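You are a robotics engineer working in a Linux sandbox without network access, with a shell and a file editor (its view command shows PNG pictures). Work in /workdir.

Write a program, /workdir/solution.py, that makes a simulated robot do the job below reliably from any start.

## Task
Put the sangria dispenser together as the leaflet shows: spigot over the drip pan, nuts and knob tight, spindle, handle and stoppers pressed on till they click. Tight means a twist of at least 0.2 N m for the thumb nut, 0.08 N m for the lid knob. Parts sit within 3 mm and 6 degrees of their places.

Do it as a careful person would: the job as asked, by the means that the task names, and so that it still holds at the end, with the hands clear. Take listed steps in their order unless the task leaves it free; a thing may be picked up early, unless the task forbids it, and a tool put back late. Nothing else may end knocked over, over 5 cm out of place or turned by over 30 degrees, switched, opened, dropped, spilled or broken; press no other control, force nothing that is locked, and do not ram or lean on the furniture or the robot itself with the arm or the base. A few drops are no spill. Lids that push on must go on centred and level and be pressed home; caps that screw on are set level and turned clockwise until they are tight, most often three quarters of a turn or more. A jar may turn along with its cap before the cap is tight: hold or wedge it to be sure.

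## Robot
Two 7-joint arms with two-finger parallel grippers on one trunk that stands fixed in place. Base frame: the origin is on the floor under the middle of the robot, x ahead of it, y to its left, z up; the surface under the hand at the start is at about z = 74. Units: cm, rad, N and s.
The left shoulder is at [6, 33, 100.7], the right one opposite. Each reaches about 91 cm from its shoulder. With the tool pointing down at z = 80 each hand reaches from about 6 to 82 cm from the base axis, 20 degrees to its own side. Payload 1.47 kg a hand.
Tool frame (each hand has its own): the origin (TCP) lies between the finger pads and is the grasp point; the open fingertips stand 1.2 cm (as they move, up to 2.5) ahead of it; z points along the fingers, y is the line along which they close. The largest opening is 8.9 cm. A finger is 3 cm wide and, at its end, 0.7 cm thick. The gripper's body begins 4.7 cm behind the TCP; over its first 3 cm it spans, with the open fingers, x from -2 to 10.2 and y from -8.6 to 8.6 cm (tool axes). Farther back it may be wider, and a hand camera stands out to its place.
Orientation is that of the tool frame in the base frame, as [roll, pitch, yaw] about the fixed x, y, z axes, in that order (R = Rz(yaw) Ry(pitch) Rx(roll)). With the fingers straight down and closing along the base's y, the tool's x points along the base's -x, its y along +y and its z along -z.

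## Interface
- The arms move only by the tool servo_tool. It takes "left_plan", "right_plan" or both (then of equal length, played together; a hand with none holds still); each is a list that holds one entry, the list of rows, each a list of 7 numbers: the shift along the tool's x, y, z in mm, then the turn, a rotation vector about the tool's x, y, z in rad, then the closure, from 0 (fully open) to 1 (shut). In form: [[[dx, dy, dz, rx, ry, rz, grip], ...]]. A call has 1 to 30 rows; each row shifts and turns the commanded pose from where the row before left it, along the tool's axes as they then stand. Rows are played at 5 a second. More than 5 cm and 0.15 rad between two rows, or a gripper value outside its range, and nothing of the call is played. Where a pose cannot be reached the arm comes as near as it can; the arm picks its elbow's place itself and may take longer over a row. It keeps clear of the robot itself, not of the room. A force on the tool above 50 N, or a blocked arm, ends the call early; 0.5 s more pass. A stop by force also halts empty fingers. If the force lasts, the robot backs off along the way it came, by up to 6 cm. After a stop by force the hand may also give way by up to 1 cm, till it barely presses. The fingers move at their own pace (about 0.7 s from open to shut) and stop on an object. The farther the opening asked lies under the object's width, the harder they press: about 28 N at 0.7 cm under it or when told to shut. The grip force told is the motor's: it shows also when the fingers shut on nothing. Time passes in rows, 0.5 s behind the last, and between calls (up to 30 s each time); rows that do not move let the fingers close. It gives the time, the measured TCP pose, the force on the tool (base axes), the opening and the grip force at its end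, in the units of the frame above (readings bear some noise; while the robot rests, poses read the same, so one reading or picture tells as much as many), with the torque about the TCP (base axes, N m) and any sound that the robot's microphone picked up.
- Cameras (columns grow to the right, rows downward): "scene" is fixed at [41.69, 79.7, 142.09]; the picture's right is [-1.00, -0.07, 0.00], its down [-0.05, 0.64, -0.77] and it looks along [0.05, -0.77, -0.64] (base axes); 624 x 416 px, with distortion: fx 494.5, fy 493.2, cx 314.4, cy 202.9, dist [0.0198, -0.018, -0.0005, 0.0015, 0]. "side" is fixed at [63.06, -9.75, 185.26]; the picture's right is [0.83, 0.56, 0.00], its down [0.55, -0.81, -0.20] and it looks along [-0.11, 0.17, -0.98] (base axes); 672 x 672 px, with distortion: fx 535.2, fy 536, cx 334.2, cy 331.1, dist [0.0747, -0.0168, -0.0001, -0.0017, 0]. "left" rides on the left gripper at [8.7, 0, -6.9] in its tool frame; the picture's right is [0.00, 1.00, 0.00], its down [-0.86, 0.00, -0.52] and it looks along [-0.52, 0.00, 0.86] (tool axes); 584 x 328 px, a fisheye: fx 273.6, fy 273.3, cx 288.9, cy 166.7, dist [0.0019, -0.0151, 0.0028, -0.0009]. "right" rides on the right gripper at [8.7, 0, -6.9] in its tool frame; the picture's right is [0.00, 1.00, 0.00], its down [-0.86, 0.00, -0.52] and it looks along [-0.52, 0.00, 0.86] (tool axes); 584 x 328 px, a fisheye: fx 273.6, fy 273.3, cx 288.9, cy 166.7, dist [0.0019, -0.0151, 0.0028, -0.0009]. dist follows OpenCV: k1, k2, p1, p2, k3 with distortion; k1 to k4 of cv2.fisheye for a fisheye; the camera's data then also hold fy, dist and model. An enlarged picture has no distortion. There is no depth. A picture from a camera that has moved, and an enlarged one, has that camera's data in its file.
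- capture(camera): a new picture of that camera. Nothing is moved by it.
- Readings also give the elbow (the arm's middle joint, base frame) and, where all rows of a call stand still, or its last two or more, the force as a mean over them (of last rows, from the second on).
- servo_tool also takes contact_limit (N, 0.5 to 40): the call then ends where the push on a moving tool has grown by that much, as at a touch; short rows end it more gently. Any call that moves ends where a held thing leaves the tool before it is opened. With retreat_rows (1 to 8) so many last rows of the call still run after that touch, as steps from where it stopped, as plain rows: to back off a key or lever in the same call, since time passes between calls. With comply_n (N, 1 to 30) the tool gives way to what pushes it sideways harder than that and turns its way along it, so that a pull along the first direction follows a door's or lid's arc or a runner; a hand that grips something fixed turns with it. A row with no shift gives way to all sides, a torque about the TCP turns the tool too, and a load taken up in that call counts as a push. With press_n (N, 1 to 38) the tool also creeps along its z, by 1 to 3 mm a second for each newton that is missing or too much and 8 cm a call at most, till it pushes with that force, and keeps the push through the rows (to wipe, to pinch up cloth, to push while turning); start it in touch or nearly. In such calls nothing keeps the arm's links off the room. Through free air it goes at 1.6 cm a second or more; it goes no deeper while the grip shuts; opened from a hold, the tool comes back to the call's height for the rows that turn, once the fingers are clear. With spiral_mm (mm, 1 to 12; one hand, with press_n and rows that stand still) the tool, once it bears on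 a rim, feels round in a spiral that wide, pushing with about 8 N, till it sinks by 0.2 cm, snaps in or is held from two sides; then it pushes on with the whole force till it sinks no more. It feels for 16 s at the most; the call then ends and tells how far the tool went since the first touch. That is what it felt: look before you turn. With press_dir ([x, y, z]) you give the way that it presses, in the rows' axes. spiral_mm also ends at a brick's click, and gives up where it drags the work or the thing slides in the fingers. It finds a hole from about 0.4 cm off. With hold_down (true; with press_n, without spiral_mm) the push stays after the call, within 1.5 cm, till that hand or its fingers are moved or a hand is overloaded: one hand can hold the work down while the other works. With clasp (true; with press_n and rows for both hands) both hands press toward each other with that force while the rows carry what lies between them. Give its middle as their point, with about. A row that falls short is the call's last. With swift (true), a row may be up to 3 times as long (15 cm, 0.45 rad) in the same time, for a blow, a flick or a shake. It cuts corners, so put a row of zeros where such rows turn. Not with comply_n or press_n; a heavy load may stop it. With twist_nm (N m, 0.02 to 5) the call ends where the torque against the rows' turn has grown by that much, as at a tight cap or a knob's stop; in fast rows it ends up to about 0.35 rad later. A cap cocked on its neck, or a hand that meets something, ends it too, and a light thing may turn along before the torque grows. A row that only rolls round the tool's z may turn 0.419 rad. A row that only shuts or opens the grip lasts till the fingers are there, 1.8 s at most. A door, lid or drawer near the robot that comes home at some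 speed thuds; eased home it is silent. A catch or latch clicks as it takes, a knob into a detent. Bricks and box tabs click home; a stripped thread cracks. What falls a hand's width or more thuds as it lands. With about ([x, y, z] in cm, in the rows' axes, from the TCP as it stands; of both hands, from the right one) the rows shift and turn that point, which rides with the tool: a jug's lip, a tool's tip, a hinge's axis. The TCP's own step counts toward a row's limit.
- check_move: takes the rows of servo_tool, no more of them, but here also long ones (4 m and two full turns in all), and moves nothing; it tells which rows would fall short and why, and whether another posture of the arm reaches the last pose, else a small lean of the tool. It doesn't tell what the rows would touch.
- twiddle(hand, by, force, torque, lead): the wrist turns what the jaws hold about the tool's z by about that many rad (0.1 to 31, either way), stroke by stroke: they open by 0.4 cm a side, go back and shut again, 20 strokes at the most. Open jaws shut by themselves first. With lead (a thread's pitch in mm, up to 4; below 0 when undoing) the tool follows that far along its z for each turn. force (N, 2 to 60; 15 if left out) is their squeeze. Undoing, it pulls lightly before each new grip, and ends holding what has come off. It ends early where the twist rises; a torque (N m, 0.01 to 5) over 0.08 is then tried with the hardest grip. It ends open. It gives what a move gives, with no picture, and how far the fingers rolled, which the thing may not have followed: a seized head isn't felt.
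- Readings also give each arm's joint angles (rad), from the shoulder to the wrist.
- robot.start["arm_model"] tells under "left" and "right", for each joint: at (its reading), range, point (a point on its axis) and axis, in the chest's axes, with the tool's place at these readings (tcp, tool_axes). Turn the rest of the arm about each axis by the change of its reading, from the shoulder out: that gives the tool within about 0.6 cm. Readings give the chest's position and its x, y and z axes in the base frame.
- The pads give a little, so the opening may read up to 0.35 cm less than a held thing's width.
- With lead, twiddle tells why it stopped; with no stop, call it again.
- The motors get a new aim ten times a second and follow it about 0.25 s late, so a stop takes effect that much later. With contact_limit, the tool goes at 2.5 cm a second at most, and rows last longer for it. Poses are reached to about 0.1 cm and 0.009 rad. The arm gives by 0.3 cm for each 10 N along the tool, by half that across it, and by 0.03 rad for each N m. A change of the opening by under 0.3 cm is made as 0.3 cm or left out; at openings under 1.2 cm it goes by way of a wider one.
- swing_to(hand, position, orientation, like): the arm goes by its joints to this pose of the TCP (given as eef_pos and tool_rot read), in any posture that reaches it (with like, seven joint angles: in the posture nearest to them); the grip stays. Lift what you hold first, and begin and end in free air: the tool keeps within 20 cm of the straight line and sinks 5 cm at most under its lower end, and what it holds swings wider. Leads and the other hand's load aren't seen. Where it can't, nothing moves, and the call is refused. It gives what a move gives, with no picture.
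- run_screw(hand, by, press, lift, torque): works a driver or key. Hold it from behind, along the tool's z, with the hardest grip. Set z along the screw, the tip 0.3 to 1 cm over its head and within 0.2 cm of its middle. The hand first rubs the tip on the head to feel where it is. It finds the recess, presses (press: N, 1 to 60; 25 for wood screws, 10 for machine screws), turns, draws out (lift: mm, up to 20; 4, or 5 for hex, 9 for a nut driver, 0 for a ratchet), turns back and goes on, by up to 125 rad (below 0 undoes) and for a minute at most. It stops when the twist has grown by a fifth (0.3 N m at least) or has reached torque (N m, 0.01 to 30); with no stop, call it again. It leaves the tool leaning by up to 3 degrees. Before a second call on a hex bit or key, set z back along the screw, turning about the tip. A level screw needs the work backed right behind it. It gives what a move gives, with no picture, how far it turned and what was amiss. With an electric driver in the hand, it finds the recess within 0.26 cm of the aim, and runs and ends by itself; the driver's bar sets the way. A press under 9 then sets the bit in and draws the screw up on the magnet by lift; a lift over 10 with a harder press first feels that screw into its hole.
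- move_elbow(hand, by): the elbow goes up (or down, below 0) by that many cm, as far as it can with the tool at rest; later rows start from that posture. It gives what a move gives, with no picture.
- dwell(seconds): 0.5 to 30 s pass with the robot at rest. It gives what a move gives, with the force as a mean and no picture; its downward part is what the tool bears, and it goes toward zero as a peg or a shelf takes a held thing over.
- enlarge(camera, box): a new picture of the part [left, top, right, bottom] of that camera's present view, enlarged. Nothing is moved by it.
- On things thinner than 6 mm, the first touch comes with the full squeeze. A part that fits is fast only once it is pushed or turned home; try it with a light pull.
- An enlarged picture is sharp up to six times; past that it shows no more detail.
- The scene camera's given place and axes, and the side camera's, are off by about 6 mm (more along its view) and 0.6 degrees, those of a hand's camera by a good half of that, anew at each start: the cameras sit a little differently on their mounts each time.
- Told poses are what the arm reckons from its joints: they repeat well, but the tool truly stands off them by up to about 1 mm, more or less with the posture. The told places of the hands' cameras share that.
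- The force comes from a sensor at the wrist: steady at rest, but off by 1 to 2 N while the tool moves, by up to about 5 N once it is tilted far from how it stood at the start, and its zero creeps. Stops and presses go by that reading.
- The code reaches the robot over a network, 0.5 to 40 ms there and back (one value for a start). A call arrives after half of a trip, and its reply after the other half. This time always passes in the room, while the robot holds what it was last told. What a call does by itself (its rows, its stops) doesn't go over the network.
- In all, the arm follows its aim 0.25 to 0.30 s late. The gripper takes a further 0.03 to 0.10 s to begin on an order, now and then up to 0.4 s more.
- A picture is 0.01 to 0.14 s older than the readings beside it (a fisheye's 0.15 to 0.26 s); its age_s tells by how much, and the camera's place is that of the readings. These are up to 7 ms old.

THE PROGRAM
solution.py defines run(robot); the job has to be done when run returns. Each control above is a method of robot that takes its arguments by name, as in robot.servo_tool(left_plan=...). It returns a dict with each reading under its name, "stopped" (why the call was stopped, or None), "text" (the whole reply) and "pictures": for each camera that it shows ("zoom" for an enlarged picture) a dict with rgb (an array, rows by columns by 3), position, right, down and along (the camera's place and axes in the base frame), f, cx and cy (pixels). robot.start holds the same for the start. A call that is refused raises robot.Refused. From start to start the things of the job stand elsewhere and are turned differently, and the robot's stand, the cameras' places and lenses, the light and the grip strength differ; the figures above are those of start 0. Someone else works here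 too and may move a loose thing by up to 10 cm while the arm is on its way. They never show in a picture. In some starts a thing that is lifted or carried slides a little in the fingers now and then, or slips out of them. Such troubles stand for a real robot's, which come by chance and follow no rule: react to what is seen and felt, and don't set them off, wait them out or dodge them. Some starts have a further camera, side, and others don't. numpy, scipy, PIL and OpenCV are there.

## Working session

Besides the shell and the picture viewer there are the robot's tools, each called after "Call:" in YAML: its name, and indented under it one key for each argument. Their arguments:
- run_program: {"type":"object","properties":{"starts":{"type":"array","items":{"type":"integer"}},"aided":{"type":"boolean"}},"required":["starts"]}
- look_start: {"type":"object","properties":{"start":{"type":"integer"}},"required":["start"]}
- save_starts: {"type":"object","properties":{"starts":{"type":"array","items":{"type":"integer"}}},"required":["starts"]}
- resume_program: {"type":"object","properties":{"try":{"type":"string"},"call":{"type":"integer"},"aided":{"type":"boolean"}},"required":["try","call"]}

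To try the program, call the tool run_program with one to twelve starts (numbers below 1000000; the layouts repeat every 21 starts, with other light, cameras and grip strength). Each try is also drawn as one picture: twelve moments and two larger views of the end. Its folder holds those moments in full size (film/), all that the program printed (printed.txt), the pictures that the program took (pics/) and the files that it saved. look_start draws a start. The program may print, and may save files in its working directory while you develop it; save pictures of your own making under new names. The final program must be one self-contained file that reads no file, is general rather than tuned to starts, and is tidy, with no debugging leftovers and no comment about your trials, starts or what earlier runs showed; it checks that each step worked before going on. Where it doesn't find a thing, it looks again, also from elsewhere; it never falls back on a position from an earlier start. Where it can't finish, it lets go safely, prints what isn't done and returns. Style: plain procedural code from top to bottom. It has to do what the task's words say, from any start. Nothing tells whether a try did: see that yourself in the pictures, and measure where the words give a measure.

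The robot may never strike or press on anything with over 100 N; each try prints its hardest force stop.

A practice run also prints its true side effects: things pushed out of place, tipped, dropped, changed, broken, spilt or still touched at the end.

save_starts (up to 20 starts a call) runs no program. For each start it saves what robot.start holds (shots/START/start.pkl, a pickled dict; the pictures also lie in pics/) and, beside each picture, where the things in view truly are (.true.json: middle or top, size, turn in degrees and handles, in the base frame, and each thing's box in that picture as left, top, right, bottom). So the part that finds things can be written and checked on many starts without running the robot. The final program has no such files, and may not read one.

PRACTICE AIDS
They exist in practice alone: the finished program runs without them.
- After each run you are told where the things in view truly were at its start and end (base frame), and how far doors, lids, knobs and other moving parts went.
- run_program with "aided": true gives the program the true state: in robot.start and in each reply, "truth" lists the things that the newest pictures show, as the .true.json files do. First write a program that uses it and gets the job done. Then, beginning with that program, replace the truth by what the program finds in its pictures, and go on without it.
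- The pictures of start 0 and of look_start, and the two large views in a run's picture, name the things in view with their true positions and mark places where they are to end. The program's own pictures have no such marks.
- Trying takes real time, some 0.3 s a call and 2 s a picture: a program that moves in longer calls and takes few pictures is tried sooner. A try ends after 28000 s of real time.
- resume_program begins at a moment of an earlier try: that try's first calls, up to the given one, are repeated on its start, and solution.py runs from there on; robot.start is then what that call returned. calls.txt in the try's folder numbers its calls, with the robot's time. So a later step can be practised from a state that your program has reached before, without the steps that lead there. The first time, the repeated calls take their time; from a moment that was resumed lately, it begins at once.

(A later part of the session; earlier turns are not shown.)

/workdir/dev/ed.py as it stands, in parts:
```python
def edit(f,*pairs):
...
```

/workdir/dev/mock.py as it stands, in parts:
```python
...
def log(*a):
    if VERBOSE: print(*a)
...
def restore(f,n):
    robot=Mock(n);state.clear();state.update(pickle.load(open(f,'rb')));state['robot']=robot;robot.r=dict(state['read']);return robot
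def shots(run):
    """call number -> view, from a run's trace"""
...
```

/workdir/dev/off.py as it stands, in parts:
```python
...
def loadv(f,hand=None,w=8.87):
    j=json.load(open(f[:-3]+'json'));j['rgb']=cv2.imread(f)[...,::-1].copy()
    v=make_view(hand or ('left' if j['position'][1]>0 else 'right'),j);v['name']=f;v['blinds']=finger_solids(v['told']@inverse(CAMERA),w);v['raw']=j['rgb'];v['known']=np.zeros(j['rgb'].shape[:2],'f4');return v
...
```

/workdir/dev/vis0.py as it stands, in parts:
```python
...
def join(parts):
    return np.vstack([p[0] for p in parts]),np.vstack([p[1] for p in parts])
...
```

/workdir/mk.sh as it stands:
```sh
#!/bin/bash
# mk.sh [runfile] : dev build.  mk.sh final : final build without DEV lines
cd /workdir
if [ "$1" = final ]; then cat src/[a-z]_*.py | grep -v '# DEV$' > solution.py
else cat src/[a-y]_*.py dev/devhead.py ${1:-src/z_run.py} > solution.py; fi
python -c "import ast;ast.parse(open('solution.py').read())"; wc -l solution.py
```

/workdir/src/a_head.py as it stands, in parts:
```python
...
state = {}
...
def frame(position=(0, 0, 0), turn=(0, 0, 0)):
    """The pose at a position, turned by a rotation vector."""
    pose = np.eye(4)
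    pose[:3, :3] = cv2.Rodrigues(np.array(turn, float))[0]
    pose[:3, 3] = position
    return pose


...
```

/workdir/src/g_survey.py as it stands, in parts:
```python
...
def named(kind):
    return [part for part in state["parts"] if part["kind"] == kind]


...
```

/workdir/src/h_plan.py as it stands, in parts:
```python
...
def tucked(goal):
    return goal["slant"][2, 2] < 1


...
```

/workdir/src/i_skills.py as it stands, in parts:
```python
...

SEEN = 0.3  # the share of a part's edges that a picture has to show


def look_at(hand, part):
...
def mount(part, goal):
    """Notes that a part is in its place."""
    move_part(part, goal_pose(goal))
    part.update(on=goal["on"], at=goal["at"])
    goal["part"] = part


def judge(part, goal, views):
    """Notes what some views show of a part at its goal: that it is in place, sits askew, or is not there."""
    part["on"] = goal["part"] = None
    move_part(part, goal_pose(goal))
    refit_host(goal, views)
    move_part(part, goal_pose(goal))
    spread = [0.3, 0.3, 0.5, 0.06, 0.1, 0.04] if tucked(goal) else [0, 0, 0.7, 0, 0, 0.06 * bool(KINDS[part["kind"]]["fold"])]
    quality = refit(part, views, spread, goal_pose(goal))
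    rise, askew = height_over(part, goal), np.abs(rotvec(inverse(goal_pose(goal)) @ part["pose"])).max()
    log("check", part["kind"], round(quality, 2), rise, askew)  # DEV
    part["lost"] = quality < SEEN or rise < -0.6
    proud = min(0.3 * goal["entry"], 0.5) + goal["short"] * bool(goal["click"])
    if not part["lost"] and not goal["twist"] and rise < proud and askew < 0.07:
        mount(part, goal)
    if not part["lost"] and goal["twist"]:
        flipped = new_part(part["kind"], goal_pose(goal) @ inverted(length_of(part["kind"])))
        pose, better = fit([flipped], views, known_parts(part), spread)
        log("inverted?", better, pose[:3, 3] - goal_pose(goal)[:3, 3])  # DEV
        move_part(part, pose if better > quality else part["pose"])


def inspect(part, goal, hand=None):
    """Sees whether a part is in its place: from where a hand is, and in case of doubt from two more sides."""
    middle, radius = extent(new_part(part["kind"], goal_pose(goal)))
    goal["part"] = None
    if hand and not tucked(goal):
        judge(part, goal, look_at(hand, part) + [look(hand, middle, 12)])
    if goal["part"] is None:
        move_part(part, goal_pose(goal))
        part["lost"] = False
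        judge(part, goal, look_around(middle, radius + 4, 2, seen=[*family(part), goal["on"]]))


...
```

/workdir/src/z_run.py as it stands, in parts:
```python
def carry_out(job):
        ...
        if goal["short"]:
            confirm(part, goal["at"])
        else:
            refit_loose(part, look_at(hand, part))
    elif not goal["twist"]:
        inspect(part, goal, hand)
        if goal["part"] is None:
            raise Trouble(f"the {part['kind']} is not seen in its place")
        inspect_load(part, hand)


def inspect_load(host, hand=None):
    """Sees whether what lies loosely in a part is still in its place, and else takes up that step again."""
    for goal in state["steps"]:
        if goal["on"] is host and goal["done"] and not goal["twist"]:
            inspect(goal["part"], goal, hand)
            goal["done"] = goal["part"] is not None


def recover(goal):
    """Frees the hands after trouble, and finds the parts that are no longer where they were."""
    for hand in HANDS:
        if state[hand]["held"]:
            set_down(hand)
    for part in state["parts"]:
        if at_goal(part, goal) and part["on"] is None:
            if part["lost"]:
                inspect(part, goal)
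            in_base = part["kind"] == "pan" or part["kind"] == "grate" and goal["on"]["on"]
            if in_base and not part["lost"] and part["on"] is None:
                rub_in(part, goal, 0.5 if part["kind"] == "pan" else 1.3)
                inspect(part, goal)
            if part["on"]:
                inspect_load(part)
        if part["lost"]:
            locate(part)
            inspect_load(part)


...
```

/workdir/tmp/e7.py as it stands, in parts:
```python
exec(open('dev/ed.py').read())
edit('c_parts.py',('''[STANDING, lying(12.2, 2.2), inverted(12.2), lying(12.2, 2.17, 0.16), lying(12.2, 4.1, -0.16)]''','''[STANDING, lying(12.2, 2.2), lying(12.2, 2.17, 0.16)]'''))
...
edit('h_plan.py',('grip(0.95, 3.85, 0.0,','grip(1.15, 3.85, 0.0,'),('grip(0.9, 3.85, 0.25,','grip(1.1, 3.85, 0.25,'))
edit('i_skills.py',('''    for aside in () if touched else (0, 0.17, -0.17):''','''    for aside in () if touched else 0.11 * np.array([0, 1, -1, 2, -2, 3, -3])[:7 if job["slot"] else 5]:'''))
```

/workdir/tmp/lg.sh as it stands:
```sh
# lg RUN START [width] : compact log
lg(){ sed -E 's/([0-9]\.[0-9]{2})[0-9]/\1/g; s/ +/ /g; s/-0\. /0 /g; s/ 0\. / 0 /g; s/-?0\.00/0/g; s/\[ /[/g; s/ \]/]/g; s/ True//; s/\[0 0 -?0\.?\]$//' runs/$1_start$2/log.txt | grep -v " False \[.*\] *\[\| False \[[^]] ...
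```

View /workdir/tmp/a.png

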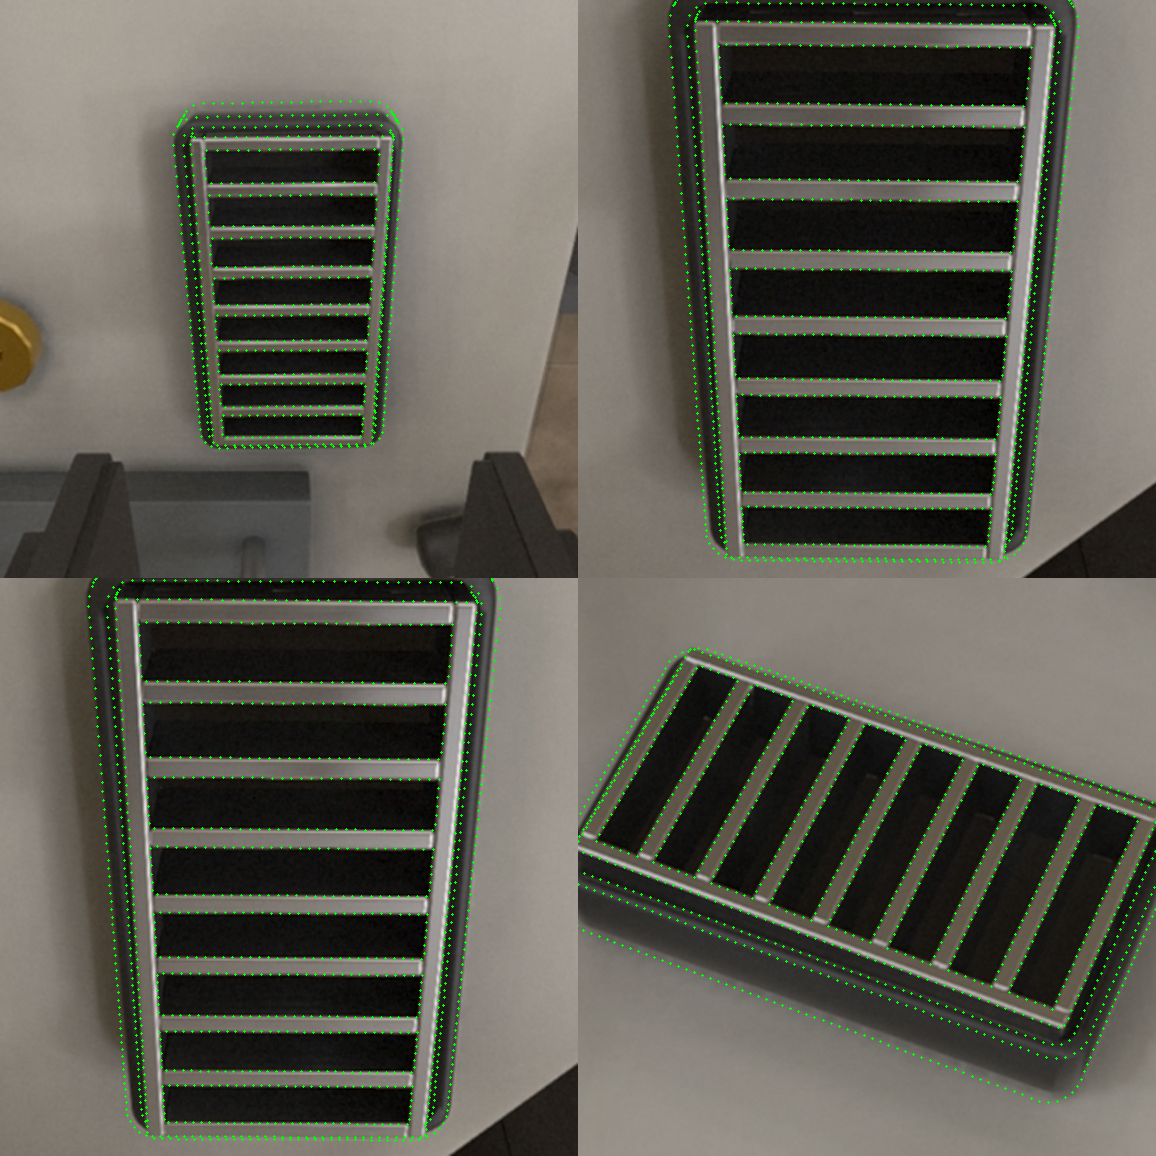

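```bash
cd /workdir; export OMP_NUM_THREADS=1 OPENBLAS_NUM_THREADS=1
grep -h "check pan\|TRUE.*pan\|PAN RES\| rub " runs/024_start3[789]/log.txt runs/024_start40/log.txt | grep -v " rub " | cut -c1-150
cat > tmp/q5.py <<'E'
exec(open('dev/mock.py').read())
import sys
for run,n in [(f'runs/024_start{n}',n) for n in (37,38,39,40)]+[(f'runs/023_start{n}',n) for n in (31,34,37,38,39,40)]+[(f'runs/021_start{n}',n) for n in (22,23,27,30)]:
    sh=shots(run)
    for l in open(run+'/log.txt'):
        if ' check pan' not in l: continue
        c=int(l.split()[0].split('/')[1])
        restore(run+('/end.pkl' if '024' in run else '/s12.pkl'),n)
        pan,grate,base=named('pan')[0],named('grate')[0],named('base')[0]
        if '024' in run:
            state['room']=state['room'][:6]
        goal=state['steps'][11];goal['at']=frame((8.05,0,1.3));goal['entry']=0.5
        goal['slant']=frame((2.2, 0, 0), (0, 0.2, 0)) @ frame((-2.8, 0, 0))
        pan['lost']=grate['lost']=False
        grate['on']=pan;grate['at']=frame((0,0,.4));grate['pose']=pan['pose']@grate['at']
        views=[loadv(*sh[k]) for k in sorted(k for k in sh if k<=c)[-2:]]
        out=[];log=lambda *a: out.append(a)
        judge(pan,goal,views)
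        ck=[a for a in out if a[0]=='check'][0];rf=[a for a in out if a[0]=='refit']
        print(run,c,'q',ck[2],'rise %.2f askew %.3f'%ck[3:5],'shift',rf[-1][4].round(2),rf[-1][5].round(3),'base',rf[0][2],rf[0][4].round(2),'| old',' '.join(l.split()[3:6])[:40])
E
python tmp/q5.py
```

```text
242/174 check pan 0.760 -0.217 0.011
242/176 PAN RESULT True want [47.251 -5.502 75.2  ]
242/176 TRUE drip pan [47.0, -5.4, 76.1] [10.0, 5.6, 1.6] {'yaw': 98.0, 'tilt': 0, 'foot_top_z': [75.3, 76.9]}
324/234 check pan 0.710 -0.003 0.079
361/259 check pan 0.710 0.164 0.008
1604/1034 PAN RESULT False want [47.264 -5.472 75.2  ]
1604/1034 TRUE drip pan [47.1, -5.3, 76.1] [10.0, 5.6, 1.6] {'yaw': -82.0, 'tilt': 0, 'foot_top_z': [75.3, 76.9]}
194/117 check pan 0.720 0.124 0.009
194/119 PAN RESULT True want [62.234  1.211 75.2  ]
194/119 TRUE drip pan [62.2, 1.4, 76.1] [10.0, 5.6, 1.6] {'yaw': -89.0, 'tilt': 0, 'foot_top_z': [75.3, 76.9]}
297/185 check pan 0.670 0.051 0.021
297/187 PAN RESULT True want [62.218  1.245 75.2  ]
297/187 TRUE drip pan [62.2, 1.4, 76.1] [10.0, 5.6, 1.6] {'yaw': -89.0, 'tilt': 0, 'foot_top_z': [75.3, 76.9]}
532/367 check pan 0.660 0.193 0.043
575/393 check pan 0.640 -0.211 0.122
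617/419 check pan 0.680 -0.050 0.008
623/425 PAN RESULT True want [62.226  1.215 75.2  ]
623/425 TRUE drip pan [62.1, 1.2, 76.1] [10.0, 5.6, 1.6] {'yaw': -89.0, 'tilt': 0, 'foot_top_z': [75.3, 76.9]}
214/149 check pan 0.750 -0.357 0.019
220/157 PAN RESULT True want [45.339 -2.93  75.2  ]
220/157 TRUE drip pan [45.3, -3.1, 76.1] [10.0, 5.6, 1.6] {'yaw': 88.0, 'tilt': 0, 'foot_top_z': [75.3, 76.9]}
296/207 check pan 0.730 0.209 0.015
331/232 check pan 0.780 -0.270 0.066
336/238 PAN RESULT True want [45.45  -3.014 75.2  ]
336/238 TRUE drip pan [45.4, -3.0, 76.1] [10.0, 5.6, 1.6] {'yaw': -93.0, 'tilt': 0, 'foot_top_z': [75.3, 76.9]}
410/290 check pan 0.760 -0.306 0.064
410/292 PAN RESULT True want [45.441 -2.997 75.2  ]
410/292 TRUE drip pan [45.3, -3.0, 76.1] [10.0, 5.6, 1.6] {'yaw': 87.0, 'tilt': 0, 'foot_top_z': [75.3, 76.9]}
145/100 check pan 0.700 -0.338 0.035
145/102 PAN RESULT True want [47.151  0.758 75.2  ]
145/102 TRUE drip pan [47.1, 0.6, 76.1] [10.0, 5.6, 1.6] {'yaw': 90.0, 'tilt': 0, 'foot_top_z': [75.3, 76.9]}
230/165 check pan 0.730 -0.102 0.042
230/167 PAN RESULT True want [47.132  0.78  75.2  ]
230/167 TRUE drip pan [47.1, 0.8, 76.1] [10.0, 5.6, 1.6] {'yaw': -90.0, 'tilt': 0, 'foot_top_z': [75.3, 76.9]}
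312/226 check pan 0.670 -0.319 0.019
312/228 PAN RESULT True want [47.136  0.747 75.2  ]
312/228 TRUE drip pan [47.1, 0.8, 76.1] [10.0, 5.6, 1.6] {'yaw': 90.0, 'tilt': 0, 'foot_top_z': [75.3, 76.9]}
runs/024_start37 174 q 0.79 rise -0.14 askew 0.022 shift [-0.12  0.04 -0.14] [ 0.004  0.022 -0.007] base 0.67 [-0.01 -0.02  0.  ] | old 0.760 -0.217 0.011
runs/024_start37 234 q 0.82 rise -0.02 askew 0.013 shift [-0.08  0.07 -0.02] [ 0.003  0.013 -0.005] base 0.73 [-0.02  0.02  0.  ] | old 0.710 -0.003 0.079
runs/024_start37 259 q 0.78 rise -0.14 askew 0.018 shift [-0.09  0.24 -0.14] [0.01  0.019 0.001] base 0.67 [-0.  0. -0.] | old 0.710 0.164 0.008
runs/024_start38 117 q 0.72 rise 0.09 askew 0.050 shift [-0.    0.1   0.09] [-0.006  0.05   0.001] base 0.74 [ 0.01 -0.01 -0.  ] | old 0.720 0.124 0.009
runs/024_start38 185 q 0.8 rise 0.02 askew 0.029 shift [0.05 0.07 0.02] [ 0.001  0.029 -0.   ] base 0.81 [-0.01  0.02 -0.  ] | old 0.670 0.051 0.021
runs/024_start38 367 q 0.77 rise -0.02 askew 0.013 shift [ 0.09  0.1  -0.02] [ 0.003  0.013 -0.005] base 0.75 [-0.02 -0.01  0.  ] | old 0.660 0.193 0.043
runs/024_start38 393 q 0.64 rise -0.44 askew 0.020 shift [ 0.09 -0.21 -0.44] [-0.02   0.016 -0.01 ] base 0.77 [ 0.01  0.02 -0.  ] | old 0.640 -0.211 0.122
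runs/024_start38 419 q 0.78 rise -0.06 askew 0.005 shift [-0.   -0.21 -0.06] [-0.005 -0.002 -0.002] base 0.76 [0. 0. 0.] | old 0.680 -0.050 0.008
runs/024_start39 149 q 0.82 rise -0.05 askew 0.004 shift [-0.07 -0.   -0.05] [-0.003  0.003  0.004] base 0.68 [-0.09  0.1   0.  ] | old 0.750 -0.357 0.019
runs/024_start39 207 q 0.86 rise -0.07 askew 0.004 shift [-0.09  0.07 -0.07] [ 0.001 -0.004  0.   ] base 0.73 [-0.02 -0.01  0.  ] | old 0.730 0.209 0.015
runs/024_start39 232 q 0.83 rise -0.03 askew 0.024 shift [-0.1   0.16 -0.03] [0.002 0.024 0.001] base 0.77 [ 0.01 -0.02  0.  ] | old 0.780 -0.270 0.066
runs/024_start39 290 q 0.84 rise -0.11 askew 0.005 shift [-0.11  0.08 -0.11] [ 0.003 -0.005  0.   ] base 0.73 [-0. -0.  0.] | old 0.760 -0.306 0.064
runs/024_start40 100 q 0.8 rise -0.02 askew 0.013 shift [-0.12 -0.08 -0.02] [ 0.    -0.013 -0.004] base 0.69 [0.02 0.01 0.  ] | old 0.700 -0.338 0.035
runs/024_start40 165 q 0.75 rise 0.02 askew 0.007 shift [-0.36  0.05  0.02] [ 0.007 -0.002  0.004] base 0.72 [0.   0.03 0.  ] | old 0.730 -0.102 0.042
runs/024_start40 226 q 0.82 rise 0.00 askew 0.006 shift [-0.08  0.04  0.  ] [ 0.001 -0.006  0.003] base 0.71 [ 0. -0.  0.] | old 0.670 -0.319 0.019
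runs/023_start31 657 q 0.86 rise 0.30 askew 0.087 shift [-0.31 -0.06  0.3 ] [-0.018  0.085 -0.014] base 0.66 [ 0. -0. -0.] | old 0.590 -0.045 0.011
runs/023_start34 791 q 0.87 rise 0.01 askew 0.009 shift [0.04 0.13 0.01] [-0.004  0.001 -0.009] base 0.69 [0. 0. 0.] | old 0.640 0.149 0.007
runs/023_start37 649 q 0.78 rise 0.52 askew 0.125 shift [-0.34 -0.13  0.52] [-0.063  0.117  0.001] base 0.64 [-0.01  0.02 -0.  ] | old 0.550 0.287 0.043
runs/023_start37 656 q 0.77 rise 0.37 askew 0.097 shift [-0.15 -0.11  0.37] [-0.055  0.09  -0.001] base 0.63 [0.02 0.04 0.  ] | old 0.660 0.527 0.002
runs/023_start37 681 q 0.79 rise -0.11 askew 0.020 shift [-0.13  0.16 -0.11] [ 0.009  0.022 -0.002] base 0.61 [0.02 0.03 0.  ] | old 0.590 0.766 0.002
runs/023_start37 716 q 0.53 rise 0.02 askew 0.021 shift [ 0.04 -0.04  0.02] [-0.002 -0.022 -0.005] base 0.69 [ 0. -0.  0.] | old 0.490 0.133 0.003
runs/023_start38 701 q 0.79 rise 0.04 askew 0.018 shift [ 0.14 -0.04  0.04] [-0.004 -0.018 -0.001] base 0.74 [-0.  0. -0.] | old 0.560 0.164 0.039
runs/023_start39 653 q 0.87 rise 0.40 askew 0.006 shift [-0.2   0.12  0.4 ] [0.006 0.003 0.004] base 0.62 [ 0.  0. -0.] | old 0.600 0.112 0.001
runs/023_start40 665 q 0.81 rise 0.21 askew 0.045 shift [-0.1  -0.2   0.21] [-0.045  0.014 -0.012] base 0.62 [ 0. -0. -0.] | old 0.610 0.107 0.006
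runs/021_start22 636 q 0.79 rise -0.04 askew 0.045 shift [-0.15 -0.17 -0.04] [-0.009  0.045 -0.007] base 0.7 [-0.  0. -0.] | old 0.520 -0.022 0.018
runs/021_start23 744 q 0.79 rise 0.21 askew 0.062 shift [-0.09 -0.13  0.21] [-0.062 -0.054  0.006] base 0.64 [-0.  0. -0.] | old 0.580 0.301 0.054
runs/021_start27 625 q 0.8 rise -0.04 askew 0.017 shift [-0.09 -0.19 -0.04] [-0.002  0.017 -0.002] base 0.7 [-0.  0. -0.] | old 0.680 -0.017 0.002
runs/021_start30 675 q 0.78 rise 0.03 askew 0.011 shift [-0.12 -0.13  0.03] [-0.001  0.011  0.005] base 0.6 [0. 0. 0.] | old 0.520 -0.057 0.018
```

```bash
cd /workdir; . tmp/lg.sh; lg 024 37 170 | grep -v "match\|refit" | sed -n '18,70p'
```

```text
190/139 check grate 0.65 0.13 0
190/139 PAN TRIAL 0
190/139 JOB pan -> base left cost 1.95 tilt 0 lean 0 [44.88 -24.60 74.] [47.25 -5.39 75.2]
205/148 caught [0.08 0 -0.95]
214/153 take pan left False 3.92 3.85 [0.04 0.09 -0.28]
221/158 slid [-0.01 -0.08 0.21] sight [0.81 -0.12 -0.56]
225/161 tuck [0.04 -0.03 0.38] [-0.1 -0.3 0.5]
229/163 wall 0.41 [0.1 -1.1 -0.3]
233/165 wall 0.63 [0.8 -0.3 -0.3]
242/174 check pan 0.76 -0.21 0.01
242/176 check grate 0.64 -0.09 0
242/176 PAN RESULT want [47.25 -5.50 75.2]
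242/176 TRUE drip pan [47.0, -5.4, 76.1] [10.0, 5.6, 1.6] {'yaw': 98.0, 'tilt': 0, 'foot_top_z': [75.3, 76.9]}
242/176 TRUE drip grate [47.0, -5.4, 76.5] [9.2, 4.8, 1.6] {'yaw': -83.0, 'tilt': 0, 'foot_top_z': [75.7, 77.3]}
242/176 JOB pan -> None left cost 1.44 tilt 0 lean 0 [47.19 -5.65 75.2] [39.44 -23.01 74.]
256/184 take pan left False 5.6 5.60 [0.11 0.04 -0.35]
262/189 slid [0.07 0.02 0.45] sight [0 0.72 -0.68]
[0 -0.05 0.36]
272/199 PAN TRIAL 1
272/199 JOB pan -> base left cost 1.92 tilt 0 lean 0 [39.48 -22.91 74.] [47.25 -5.50 75.2]
285/208 caught [0.04 0.01 -0.97]
294/213 take pan left False 3.92 3.85 [0.05 0.36 -0.27]
303/218 slid [0.05 -0.11 0.18] sight [0.75 0.33 -0.56]
308/221 tuck [0.03 0.1 0.35] [0.1 -0.5 0.6]
312/223 wall 0.46 [-0.2 0.9 -0.5]
316/225 wall 0.63 [0.7 0 -0.3]
324/234 check pan 0.71 0 0.07
324/234 TROUBLE the pan is not seen in its place
[-0.32 -0.10 -0.29][0.17 -0.05 -0.26][0.18 0.03 -0.28][0.15 -0.21 -0.27][-0.12 0.18 -0.30][-0.05 0.14 -0.28][-0.30 0.08 -0.30][0.13 -0.05 -0.29][0.14 -0.03 -0.29][0.21 -0
361/259 check pan 0.71 0.16 0
366/265 check grate 0 0 0
375/274 search grate 0 [([39.4, -3.3, 75.4], np.float64(1.0), 0.16, 0.21), ([39.8, -4.9, 75.4], np.float64(1.0), 0.15, 0.2), ([39.5, -4.1, 75.8], np.float64(1.0), 0.15, 0
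424/308 search grate 1 [([49.4, 15.5, 75.4], np.float64(1.0), 0.2, 0.29), ([49.6, 15.0, 75.4], np.float64(1.0), 0.2, 0.31), ([49.7, 15.1, 75.8], np.float64(1.0), 0.2, 0.3
498/350 search grate 2 [([49.6, 16.0, 75.8], np.float64(1.0), 0.19, 0.28), ([37.8, 13.7, 75.4], np.float64(1.0), 0.19, 0.25), ([37.8, 15.3, 75.4], np.float64(1.0), 0.18, 
517/359 TROUBLE the grate is not to be found
531/369 search grate 0 [([51.8, -0.4, 75.8], np.float64(1.0), 0.17, 0.28), ([60.9, 3.1, 75.8], np.float64(1.0), 0.16, 0.26), ([56.7, 2.5, 75.8], np.float64(1.0), 0.16, 0.
607/419 search grate 1 [([49.1, 15.7, 75.4], np.float64(1.0), 0.21, 0.3), ([49.9, 15.7, 75.8], np.float64(1.0), 0.2, 0.28), ([49.7, 15.2, 75.8], np.float64(1.0), 0.2, 0.3
684/462 search grate 2 [([37.8, 13.5, 75.4], np.float64(1.0), 0.19, 0.28), ([37.8, 15.8, 75.4], np.float64(1.0), 0.18, 0.26), ([37.5, 14.1, 74.0], np.float64(1.0), 0.18, 
715/480 TROUBLE the grate is not to be found
727/489 search grate 0 [([51.9, -0.4, 75.8], np.float64(1.0), 0.17, 0.28), ([59.0, 2.8, 75.8], np.float64(1.0), 0.16, 0.26), ([60.9, 3.1, 75.8], np.float64(1.0), 0.16, 0.
800/537 search grate 1 [([49.6, 15.7, 75.4], np.float64(1.0), 0.2, 0.29), ([49.6, 15.3, 75.8], np.float64(1.0), 0.19, 0.27), ([48.4, 16.7, 74.0], np.float64(1.0), 0.19, 0
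879/580 search grate 2 [([37.8, 14.5, 75.4], np.float64(1.0), 0.19, 0.26), ([49.4, 15.9, 75.4], np.float64(1.0), 0.18, 0.25), ([49.5, 16.0, 75.8], np.float64(1.0), 0.18, 
911/598 TROUBLE the grate is not to be found
933/609 search grate 0 [([51.8, 0.0, 75.8], np.float64(1.0), 0.18, 0.34), ([45.2, 3.8, 75.8], np.float64(1.0), 0.17, 0.33), ([38.5, -1.2, 74.0], np.float64(1.0), 0.16, 0.
998/653 search grate 1 [([49.2, 15.5, 75.4], np.float64(1.0), 0.2, 0.28), ([49.6, 15.8, 75.8], np.float64(1.0), 0.2, 0.28), ([49.5, 15.2, 75.4], np.float64(1.0), 0.19, 0.
1067/695 search grate 2 [([49.3, 15.9, 75.8], np.float64(1.0), 0.19, 0.26), ([49.2, 15.5, 74.0], np.float64(1.0), 0.19, 0.26), ([37.4, 13.6, 74.0], np.float64(1.0), 0.19,
1100/713 TROUBLE the grate is not to be found
1112/722 search grate 0 [([51.9, -0.4, 75.8], np.float64(1.0), 0.16, 0.28), ([59.1, 2.8, 75.8], np.float64(1.0), 0.16, 0.25), ([61.2, 3.1, 75.8], np.float64(1.0), 0.16, 0
1190/770 search grate 1 [([49.3, 15.6, 75.8], np.float64(1.0), 0.2, 0.29), ([49.3, 15.5, 75.4], np.float64(1.0), 0.2, 0.28), ([48.8, 15.4, 75.4], np.float64(1.0), 0.19, 0
1265/813 search grate 2 [([48.8, 16.1, 75.8], np.float64(1.0), 0.18, 0.26), ([49.6, 15.9, 75.4], np.float64(1.0), 0.18, 0.25), ([37.9, 14.0, 75.4], np.float64(1.0), 0.18,
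1295/831 TROUBLE the grate is not to be found
1308/840 search grate 0 [([51.8, -0.4, 75.8], np.float64(1.0), 0.16, 0.27), ([61.1, 3.1, 75.8], np.float64(1.0), 0.15, 0.24), ([58.8, 2.8, 75.8], np.float64(1.0), 0.15, 0
1375/888 search grate 1 [([49.5, 15.4, 75.4], np.float64(1.0), 0.2, 0.3), ([49.4, 15.4, 75.4], np.float64(1.0), 0.2, 0.3), ([49.3, 15.3, 75.8], np.float64(1.0), 0.19, 0.2
```

```bash
cd /workdir; export OMP_NUM_THREADS=1 OPENBLAS_NUM_THREADS=1
cat > tmp/q6.py <<'E'
exec(open('dev/mock.py').read())
for run,n in [(f'runs/024_start{n}',n) for n in (37,38,39,40)]:
    sh=shots(run);last=0
    for l in open(run+'/log.txt'):
        if ' check pan' in l: last=int(l.split()[0].split('/')[1])
        if ' check grate' not in l or not last: continue
        c=int(l.split()[0].split('/')[1])
        restore(run+'/end.pkl',n)
        pan,grate,base=named('pan')[0],named('grate')[0],named('base')[0]
        state['room']=state['room'][:6]
        goal=state['steps'][11];goal['at']=frame((8.05,0,1.3));goal['entry']=0.5
        pan['lost']=grate['lost']=False
        grate['on']=pan;grate['at']=frame((0,0,.4));grate['pose']=pan['pose']@grate['at'];mount(pan,goal)
        g=state['steps'][10];g.update(at=frame((0,0,.4)),entry=1.2,short=.5)
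        views=[loadv(*sh[k]) for k in sorted(k for k in sh if k<=c)[-2:]]
        out=[];log=lambda *a: out.append(a)
        try: judge(grate,g,views)
        except Trouble as t: print(t);continue
        ck=[a for a in out if a[0]=='check'][0];rf=[a for a in out if a[0]=='refit']
        print(run,c,'q',ck[2],'rise %.2f askew %.3f'%ck[3:5],'pan',rf[0][2],rf[0][4].round(2),'| old',' '.join(l.split()[3:6])[:40])
E
(python tmp/q6.py > tmp/o1.txt 2>&1 &) ; cat tmp/p2.py | head -40; timeout 500 python tmp/p2.py 3 17 2>&1 | tail -12 | cut -c1-400; cat tmp/o1.txt
```

```text
exec(open('dev/mock.py').read())
def fix(n):
    restore(runof(n)+'/survey.pkl',n);state['reserved']=[]
    for p in state['parts']:p.update(at=np.eye(4),judged=False,lost=False)
    table=state['table'][0]['pose'];state['room']=state['room'][:2]+[(table, slab(0, high, 33, 50, y=side * far)) for side in (-1, 1) for high, far in ((3.5, 97), (10, 103))]
    if n==14:
        named('handle')[0]['pose']=frame((33.7,-15.3,74),(0,0,-0.785))@KINDS['handle']['rests'][0]
if sys.argv[0].endswith('p2.py'):
  for n in map(int,sys.argv[1:]):
    fix(n);out=[];t0=time.time();steps=leaflet_steps();last=None
    try:
      for _ in range(12):
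        t=time.time();j=first_job(steps)
        if not j:break
        d=np.linalg.norm((j['part']['pose']-j['goal']['at'])[:2,3])
        move_part(j['part'],j['goal']['at']);out.append(f"<{j['part']['kind'][:5]} {d:.0f} {time.time()-t:.0f}s>")
      mount(named('base')[0],steps[0])
      for g in steps[1:]:
        for _ in range(5):
            t=time.time();j=next_job(g)
            if j['goal'] is g:
                mount(j['part'],g)
                if j['cost']>2:out.append(f"{g['kind'][:4]}:{j['hand'][0]}{j['cost']:.1f}")
                break
            move_part(j['part'],j['goal']['at']);out.append(f"({j['part']['kind'][:5]} {time.time()-t:.0f}s)")
        else: out.append('LOOP')
        if g['click']:
            for h in HANDS: state['read'][h+'_width']=0
            p=plan_press(g['part']);a=np.arccos(min(1,-p['pose'][2,2]))
            if a>0.05: out.append(f"P{g['kind'][0]}{a:.1f}")
    except Trouble as e: out.append(str(e).upper())
    print(n,' '.join(out[0:]),round(time.time()-t0),flush=True)
3 (nut 4s) spin:r2.2 (handl 2s) (lid 2s) 35
17 <spind 30 4s> (nut 4s) (grate 1s) (handl 1s) (lid 1s) (knob 4s) 35
runs/024_start37 176 q 0.66 rise -0.12 askew 0.001 pan 0.7 [-0.09 -0.22 -0.  ] | old 0.640 -0.093 0.002
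runs/024_start37 265 q 0.58 rise -1.32 askew 0.000 pan 0.7 [-0.08  0.1  -0.  ] | old 0.000 -0.000 0.000
runs/024_start38 119 q 0.66 rise 0.01 askew 0.002 pan 0.72 [-0.04  0.14  0.  ] | old 0.680 0.287 0.002
runs/024_start38 187 q 0.7 rise -0.06 askew 0.041 pan 0.71 [-0.02  0.11  0.  ] | old 0.640 -0.079 0.017
runs/024_start38 250 q 0.0 rise 0.00 askew 0.000 pan 0.0 [0. 0. 0.] | old 0.550 -0.249 0.019
runs/024_start38 288 q 0.0 rise 0.00 askew 0.000 pan 0.0 [0. 0. 0.] | old 0.550 -0.267 0.020
runs/024_start38 330 q 0.0 rise 0.00 askew 0.000 pan 0.0 [0. 0. 0.] | old 0.540 0.115 0.017
runs/024_start38 425 q 0.7 rise -0.10 askew 0.002 pan 0.65 [-0.02 -0.07 -0.  ] | old 0.600 0.189 0.007
runs/024_start39 151 q 0.65 rise 0.34 askew 0.005 pan 0.67 [-0.17  0.23  0.  ] | old 0.510 1.048 0.005
runs/024_start39 157 q 0.56 rise 0.41 askew 0.010 pan 0.74 [-0.17 -0.02 -0.  ] | old 0.650 -0.111 0.001
runs/024_start39 238 q 0.62 rise 0.35 askew 0.000 pan 0.66 [-0.02  0.01 -0.  ] | old 0.590 -0.243 0.001
runs/024_start39 292 q 0.69 rise -0.17 askew 0.001 pan 0.72 [-0.43 -0.1  -0.  ] | old 0.680 -0.072 0.002
runs/024_start40 102 q 0.8 rise -0.01 askew 0.017 pan 0.68 [-0.1  -0.08 -0.  ] | old 0.630 0.156 0.002
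runs/024_start40 167 q 0.68 rise 0.56 askew 0.001 pan 0.71 [-0.39 -0.07 -0.  ] | old 0.640 0.142 0.002
runs/024_start40 228 q 0.84 rise -0.06 askew 0.002 pan 0.63 [-0.08  0.07 -0.  ] | old 0.660 0.148 0.004
```

```bash
cd /workdir; export OMP_NUM_THREADS=1 OPENBLAS_NUM_THREADS=1
python - <<'E'
exec(open('dev/ed.py').read())
edit('i_skills.py',
("""if tucked(goal) else [0, 0, 0.7,""","""if part["kind"] in TRAY else [0, 0, 0.7,"""),
("""    if hand and not tucked(goal):""","""    if hand and part["kind"] not in TRAY:"""),
("""SEEN = 0.3  # the share of a part's edges that a picture has to show
""","""SEEN = 0.3  # the share of a part's edges that a picture has to show
TRAY = ("pan", "grate")  # these have play in their places and may sit at a slant
"""))
edit('z_run.py',("inspect_load(part, hand)","inspect_load(part)"),("def inspect_load(host, hand=None):","def inspect_load(host):"),("""inspect(goal["part"], goal, hand)""","""inspect(goal["part"], goal)"""))
E
./mk.sh
cat > tmp/q6.py <<'E'
exec(open('dev/mock.py').read())
for run,n in [(f'runs/024_start{n}',n) for n in (37,38,39,40)]+[(f'runs/023_start{n}',n) for n in (34,37,38)]:
    sh=shots(run);last=0
    for l in open(run+'/log.txt'):
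        if ' check pan' not in l: continue
        c=int(l.split()[0].split('/')[1])
        restore(run+('/end.pkl' if '024' in run else '/s12.pkl'),n)
        pan,grate,base=named('pan')[0],named('grate')[0],named('base')[0]
        state['room']=state['room'][:6]
        goal=state['steps'][11];goal['at']=frame((8.05,0,1.3));goal['entry']=0.5
        pan['lost']=grate['lost']=False
        grate['on']=pan;grate['at']=frame((0,0,.4));grate['pose']=pan['pose']@grate['at'];mount(pan,goal)
        g=state['steps'][10];g.update(at=frame((0,0,.4)),entry=1.2,short=.5)
        views=[loadv(*sh[k]) for k in sorted(k for k in sh if k<=c)[-2:]]
        out=[];log=lambda *a: out.append(a)
        try: judge(grate,g,views)
        except Trouble as t: print(t);continue
        ck=[a for a in out if a[0]=='check'][0];rf=[a for a in out if a[0]=='refit']
        print(run,c,'q',ck[2],'rise %.2f askew %.3f'%ck[3:5],rf[1][4].round(2),'pan',rf[0][2],rf[0][4].round(2))
E
python tmp/q6.py
```

```text
2163 solution.py
runs/024_start37 174 q 0.78 rise -0.11 askew 0.039 [-0.09  0.29 -0.11] pan 0.74 [-0.07 -0.24 -0.  ]
runs/024_start37 234 q 0.91 rise 0.01 askew 0.006 [-0.08 -0.02  0.01] pan 0.79 [-0.08  0.11 -0.  ]
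runs/024_start37 259 q 0.86 rise -0.10 askew 0.007 [-0.08  0.08 -0.1 ] pan 0.72 [-0.05  0.13 -0.  ]
runs/024_start38 117 q 0.84 rise 0.06 askew 0.008 [0.07 0.05 0.06] pan 0.68 [ 0.03  0.05 -0.  ]
runs/024_start38 185 q 0.89 rise 0.03 askew 0.016 [ 0.06 -0.04  0.03] pan 0.67 [ 0.03  0.13 -0.  ]
runs/024_start38 367 q 0.87 rise -0.00 askew 0.020 [ 0.12 -0.03 -0.  ] pan 0.66 [-0.01  0.12  0.  ]
runs/024_start38 393 q 0.82 rise -0.05 askew 0.004 [ 0.44 -0.1  -0.05] pan 0.75 [-0.02 -0.09  0.  ]
runs/024_start38 419 q 0.82 rise -0.05 askew 0.005 [ 0.38 -0.09 -0.05] pan 0.72 [-0.07 -0.11  0.  ]
runs/024_start39 149 q 0.94 rise -0.05 askew 0.002 [-0.11 -0.16 -0.05] pan 0.74 [-0.14  0.23  0.  ]
runs/024_start39 207 q 0.96 rise -0.06 askew 0.003 [-0.11 -0.02 -0.06] pan 0.73 [-0.1  0.1  0. ]
runs/024_start39 232 q 0.93 rise -0.04 askew 0.018 [-0.21  0.09 -0.04] pan 0.66 [ 0.13  0.06 -0.  ]
runs/024_start39 290 q 0.95 rise -0.11 askew 0.006 [-0.19 -0.03 -0.11] pan 0.73 [ 0.08  0.11 -0.  ]
runs/024_start40 100 q 0.9 rise -0.01 askew 0.007 [-0.06 -0.03 -0.01] pan 0.72 [-0.07 -0.04 -0.  ]
runs/024_start40 165 q 0.9 rise 0.04 askew 0.005 [-0.07 -0.04  0.04] pan 0.77 [-0.09  0.12 -0.  ]
runs/024_start40 226 q 0.91 rise 0.01 askew 0.006 [-0.01 -0.05  0.01] pan 0.69 [-0.08  0.1  -0.  ]
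runs/023_start34 791 q 0.85 rise 0.04 askew 0.028 [-0.24  0.18  0.04] pan 0.79 [ 0.03 -0.02 -0.  ]
runs/023_start37 649 q 0.75 rise 0.62 askew 0.067 [-0.48 -0.08  0.62] pan 0.56 [ 0.4  -0.03 -0.  ]
runs/023_start37 656 q 0.87 rise 0.44 askew 0.081 [-0.16 -0.02  0.44] pan 0.66 [ 0.02 -0.05 -0.  ]
runs/023_start37 681 q 0.87 rise -0.08 askew 0.007 [-0.07  0.09 -0.08] pan 0.76 [-0.07  0.07 -0.  ]
runs/023_start37 716 q 0.68 rise 1.10 askew 0.029 [-0.15 -0.27  1.1 ] pan 0.67 [ 0.02 -0.04  0.  ]
runs/023_start38 701 q 0.9 rise 0.04 askew 0.002 [0.03 0.04 0.04] pan 0.65 [ 0.12 -0.07  0.  ]
```

```bash
cd /workdir; ./mk.sh; cp -r src tmp/src_025
```

```text
2163 solution.py
```

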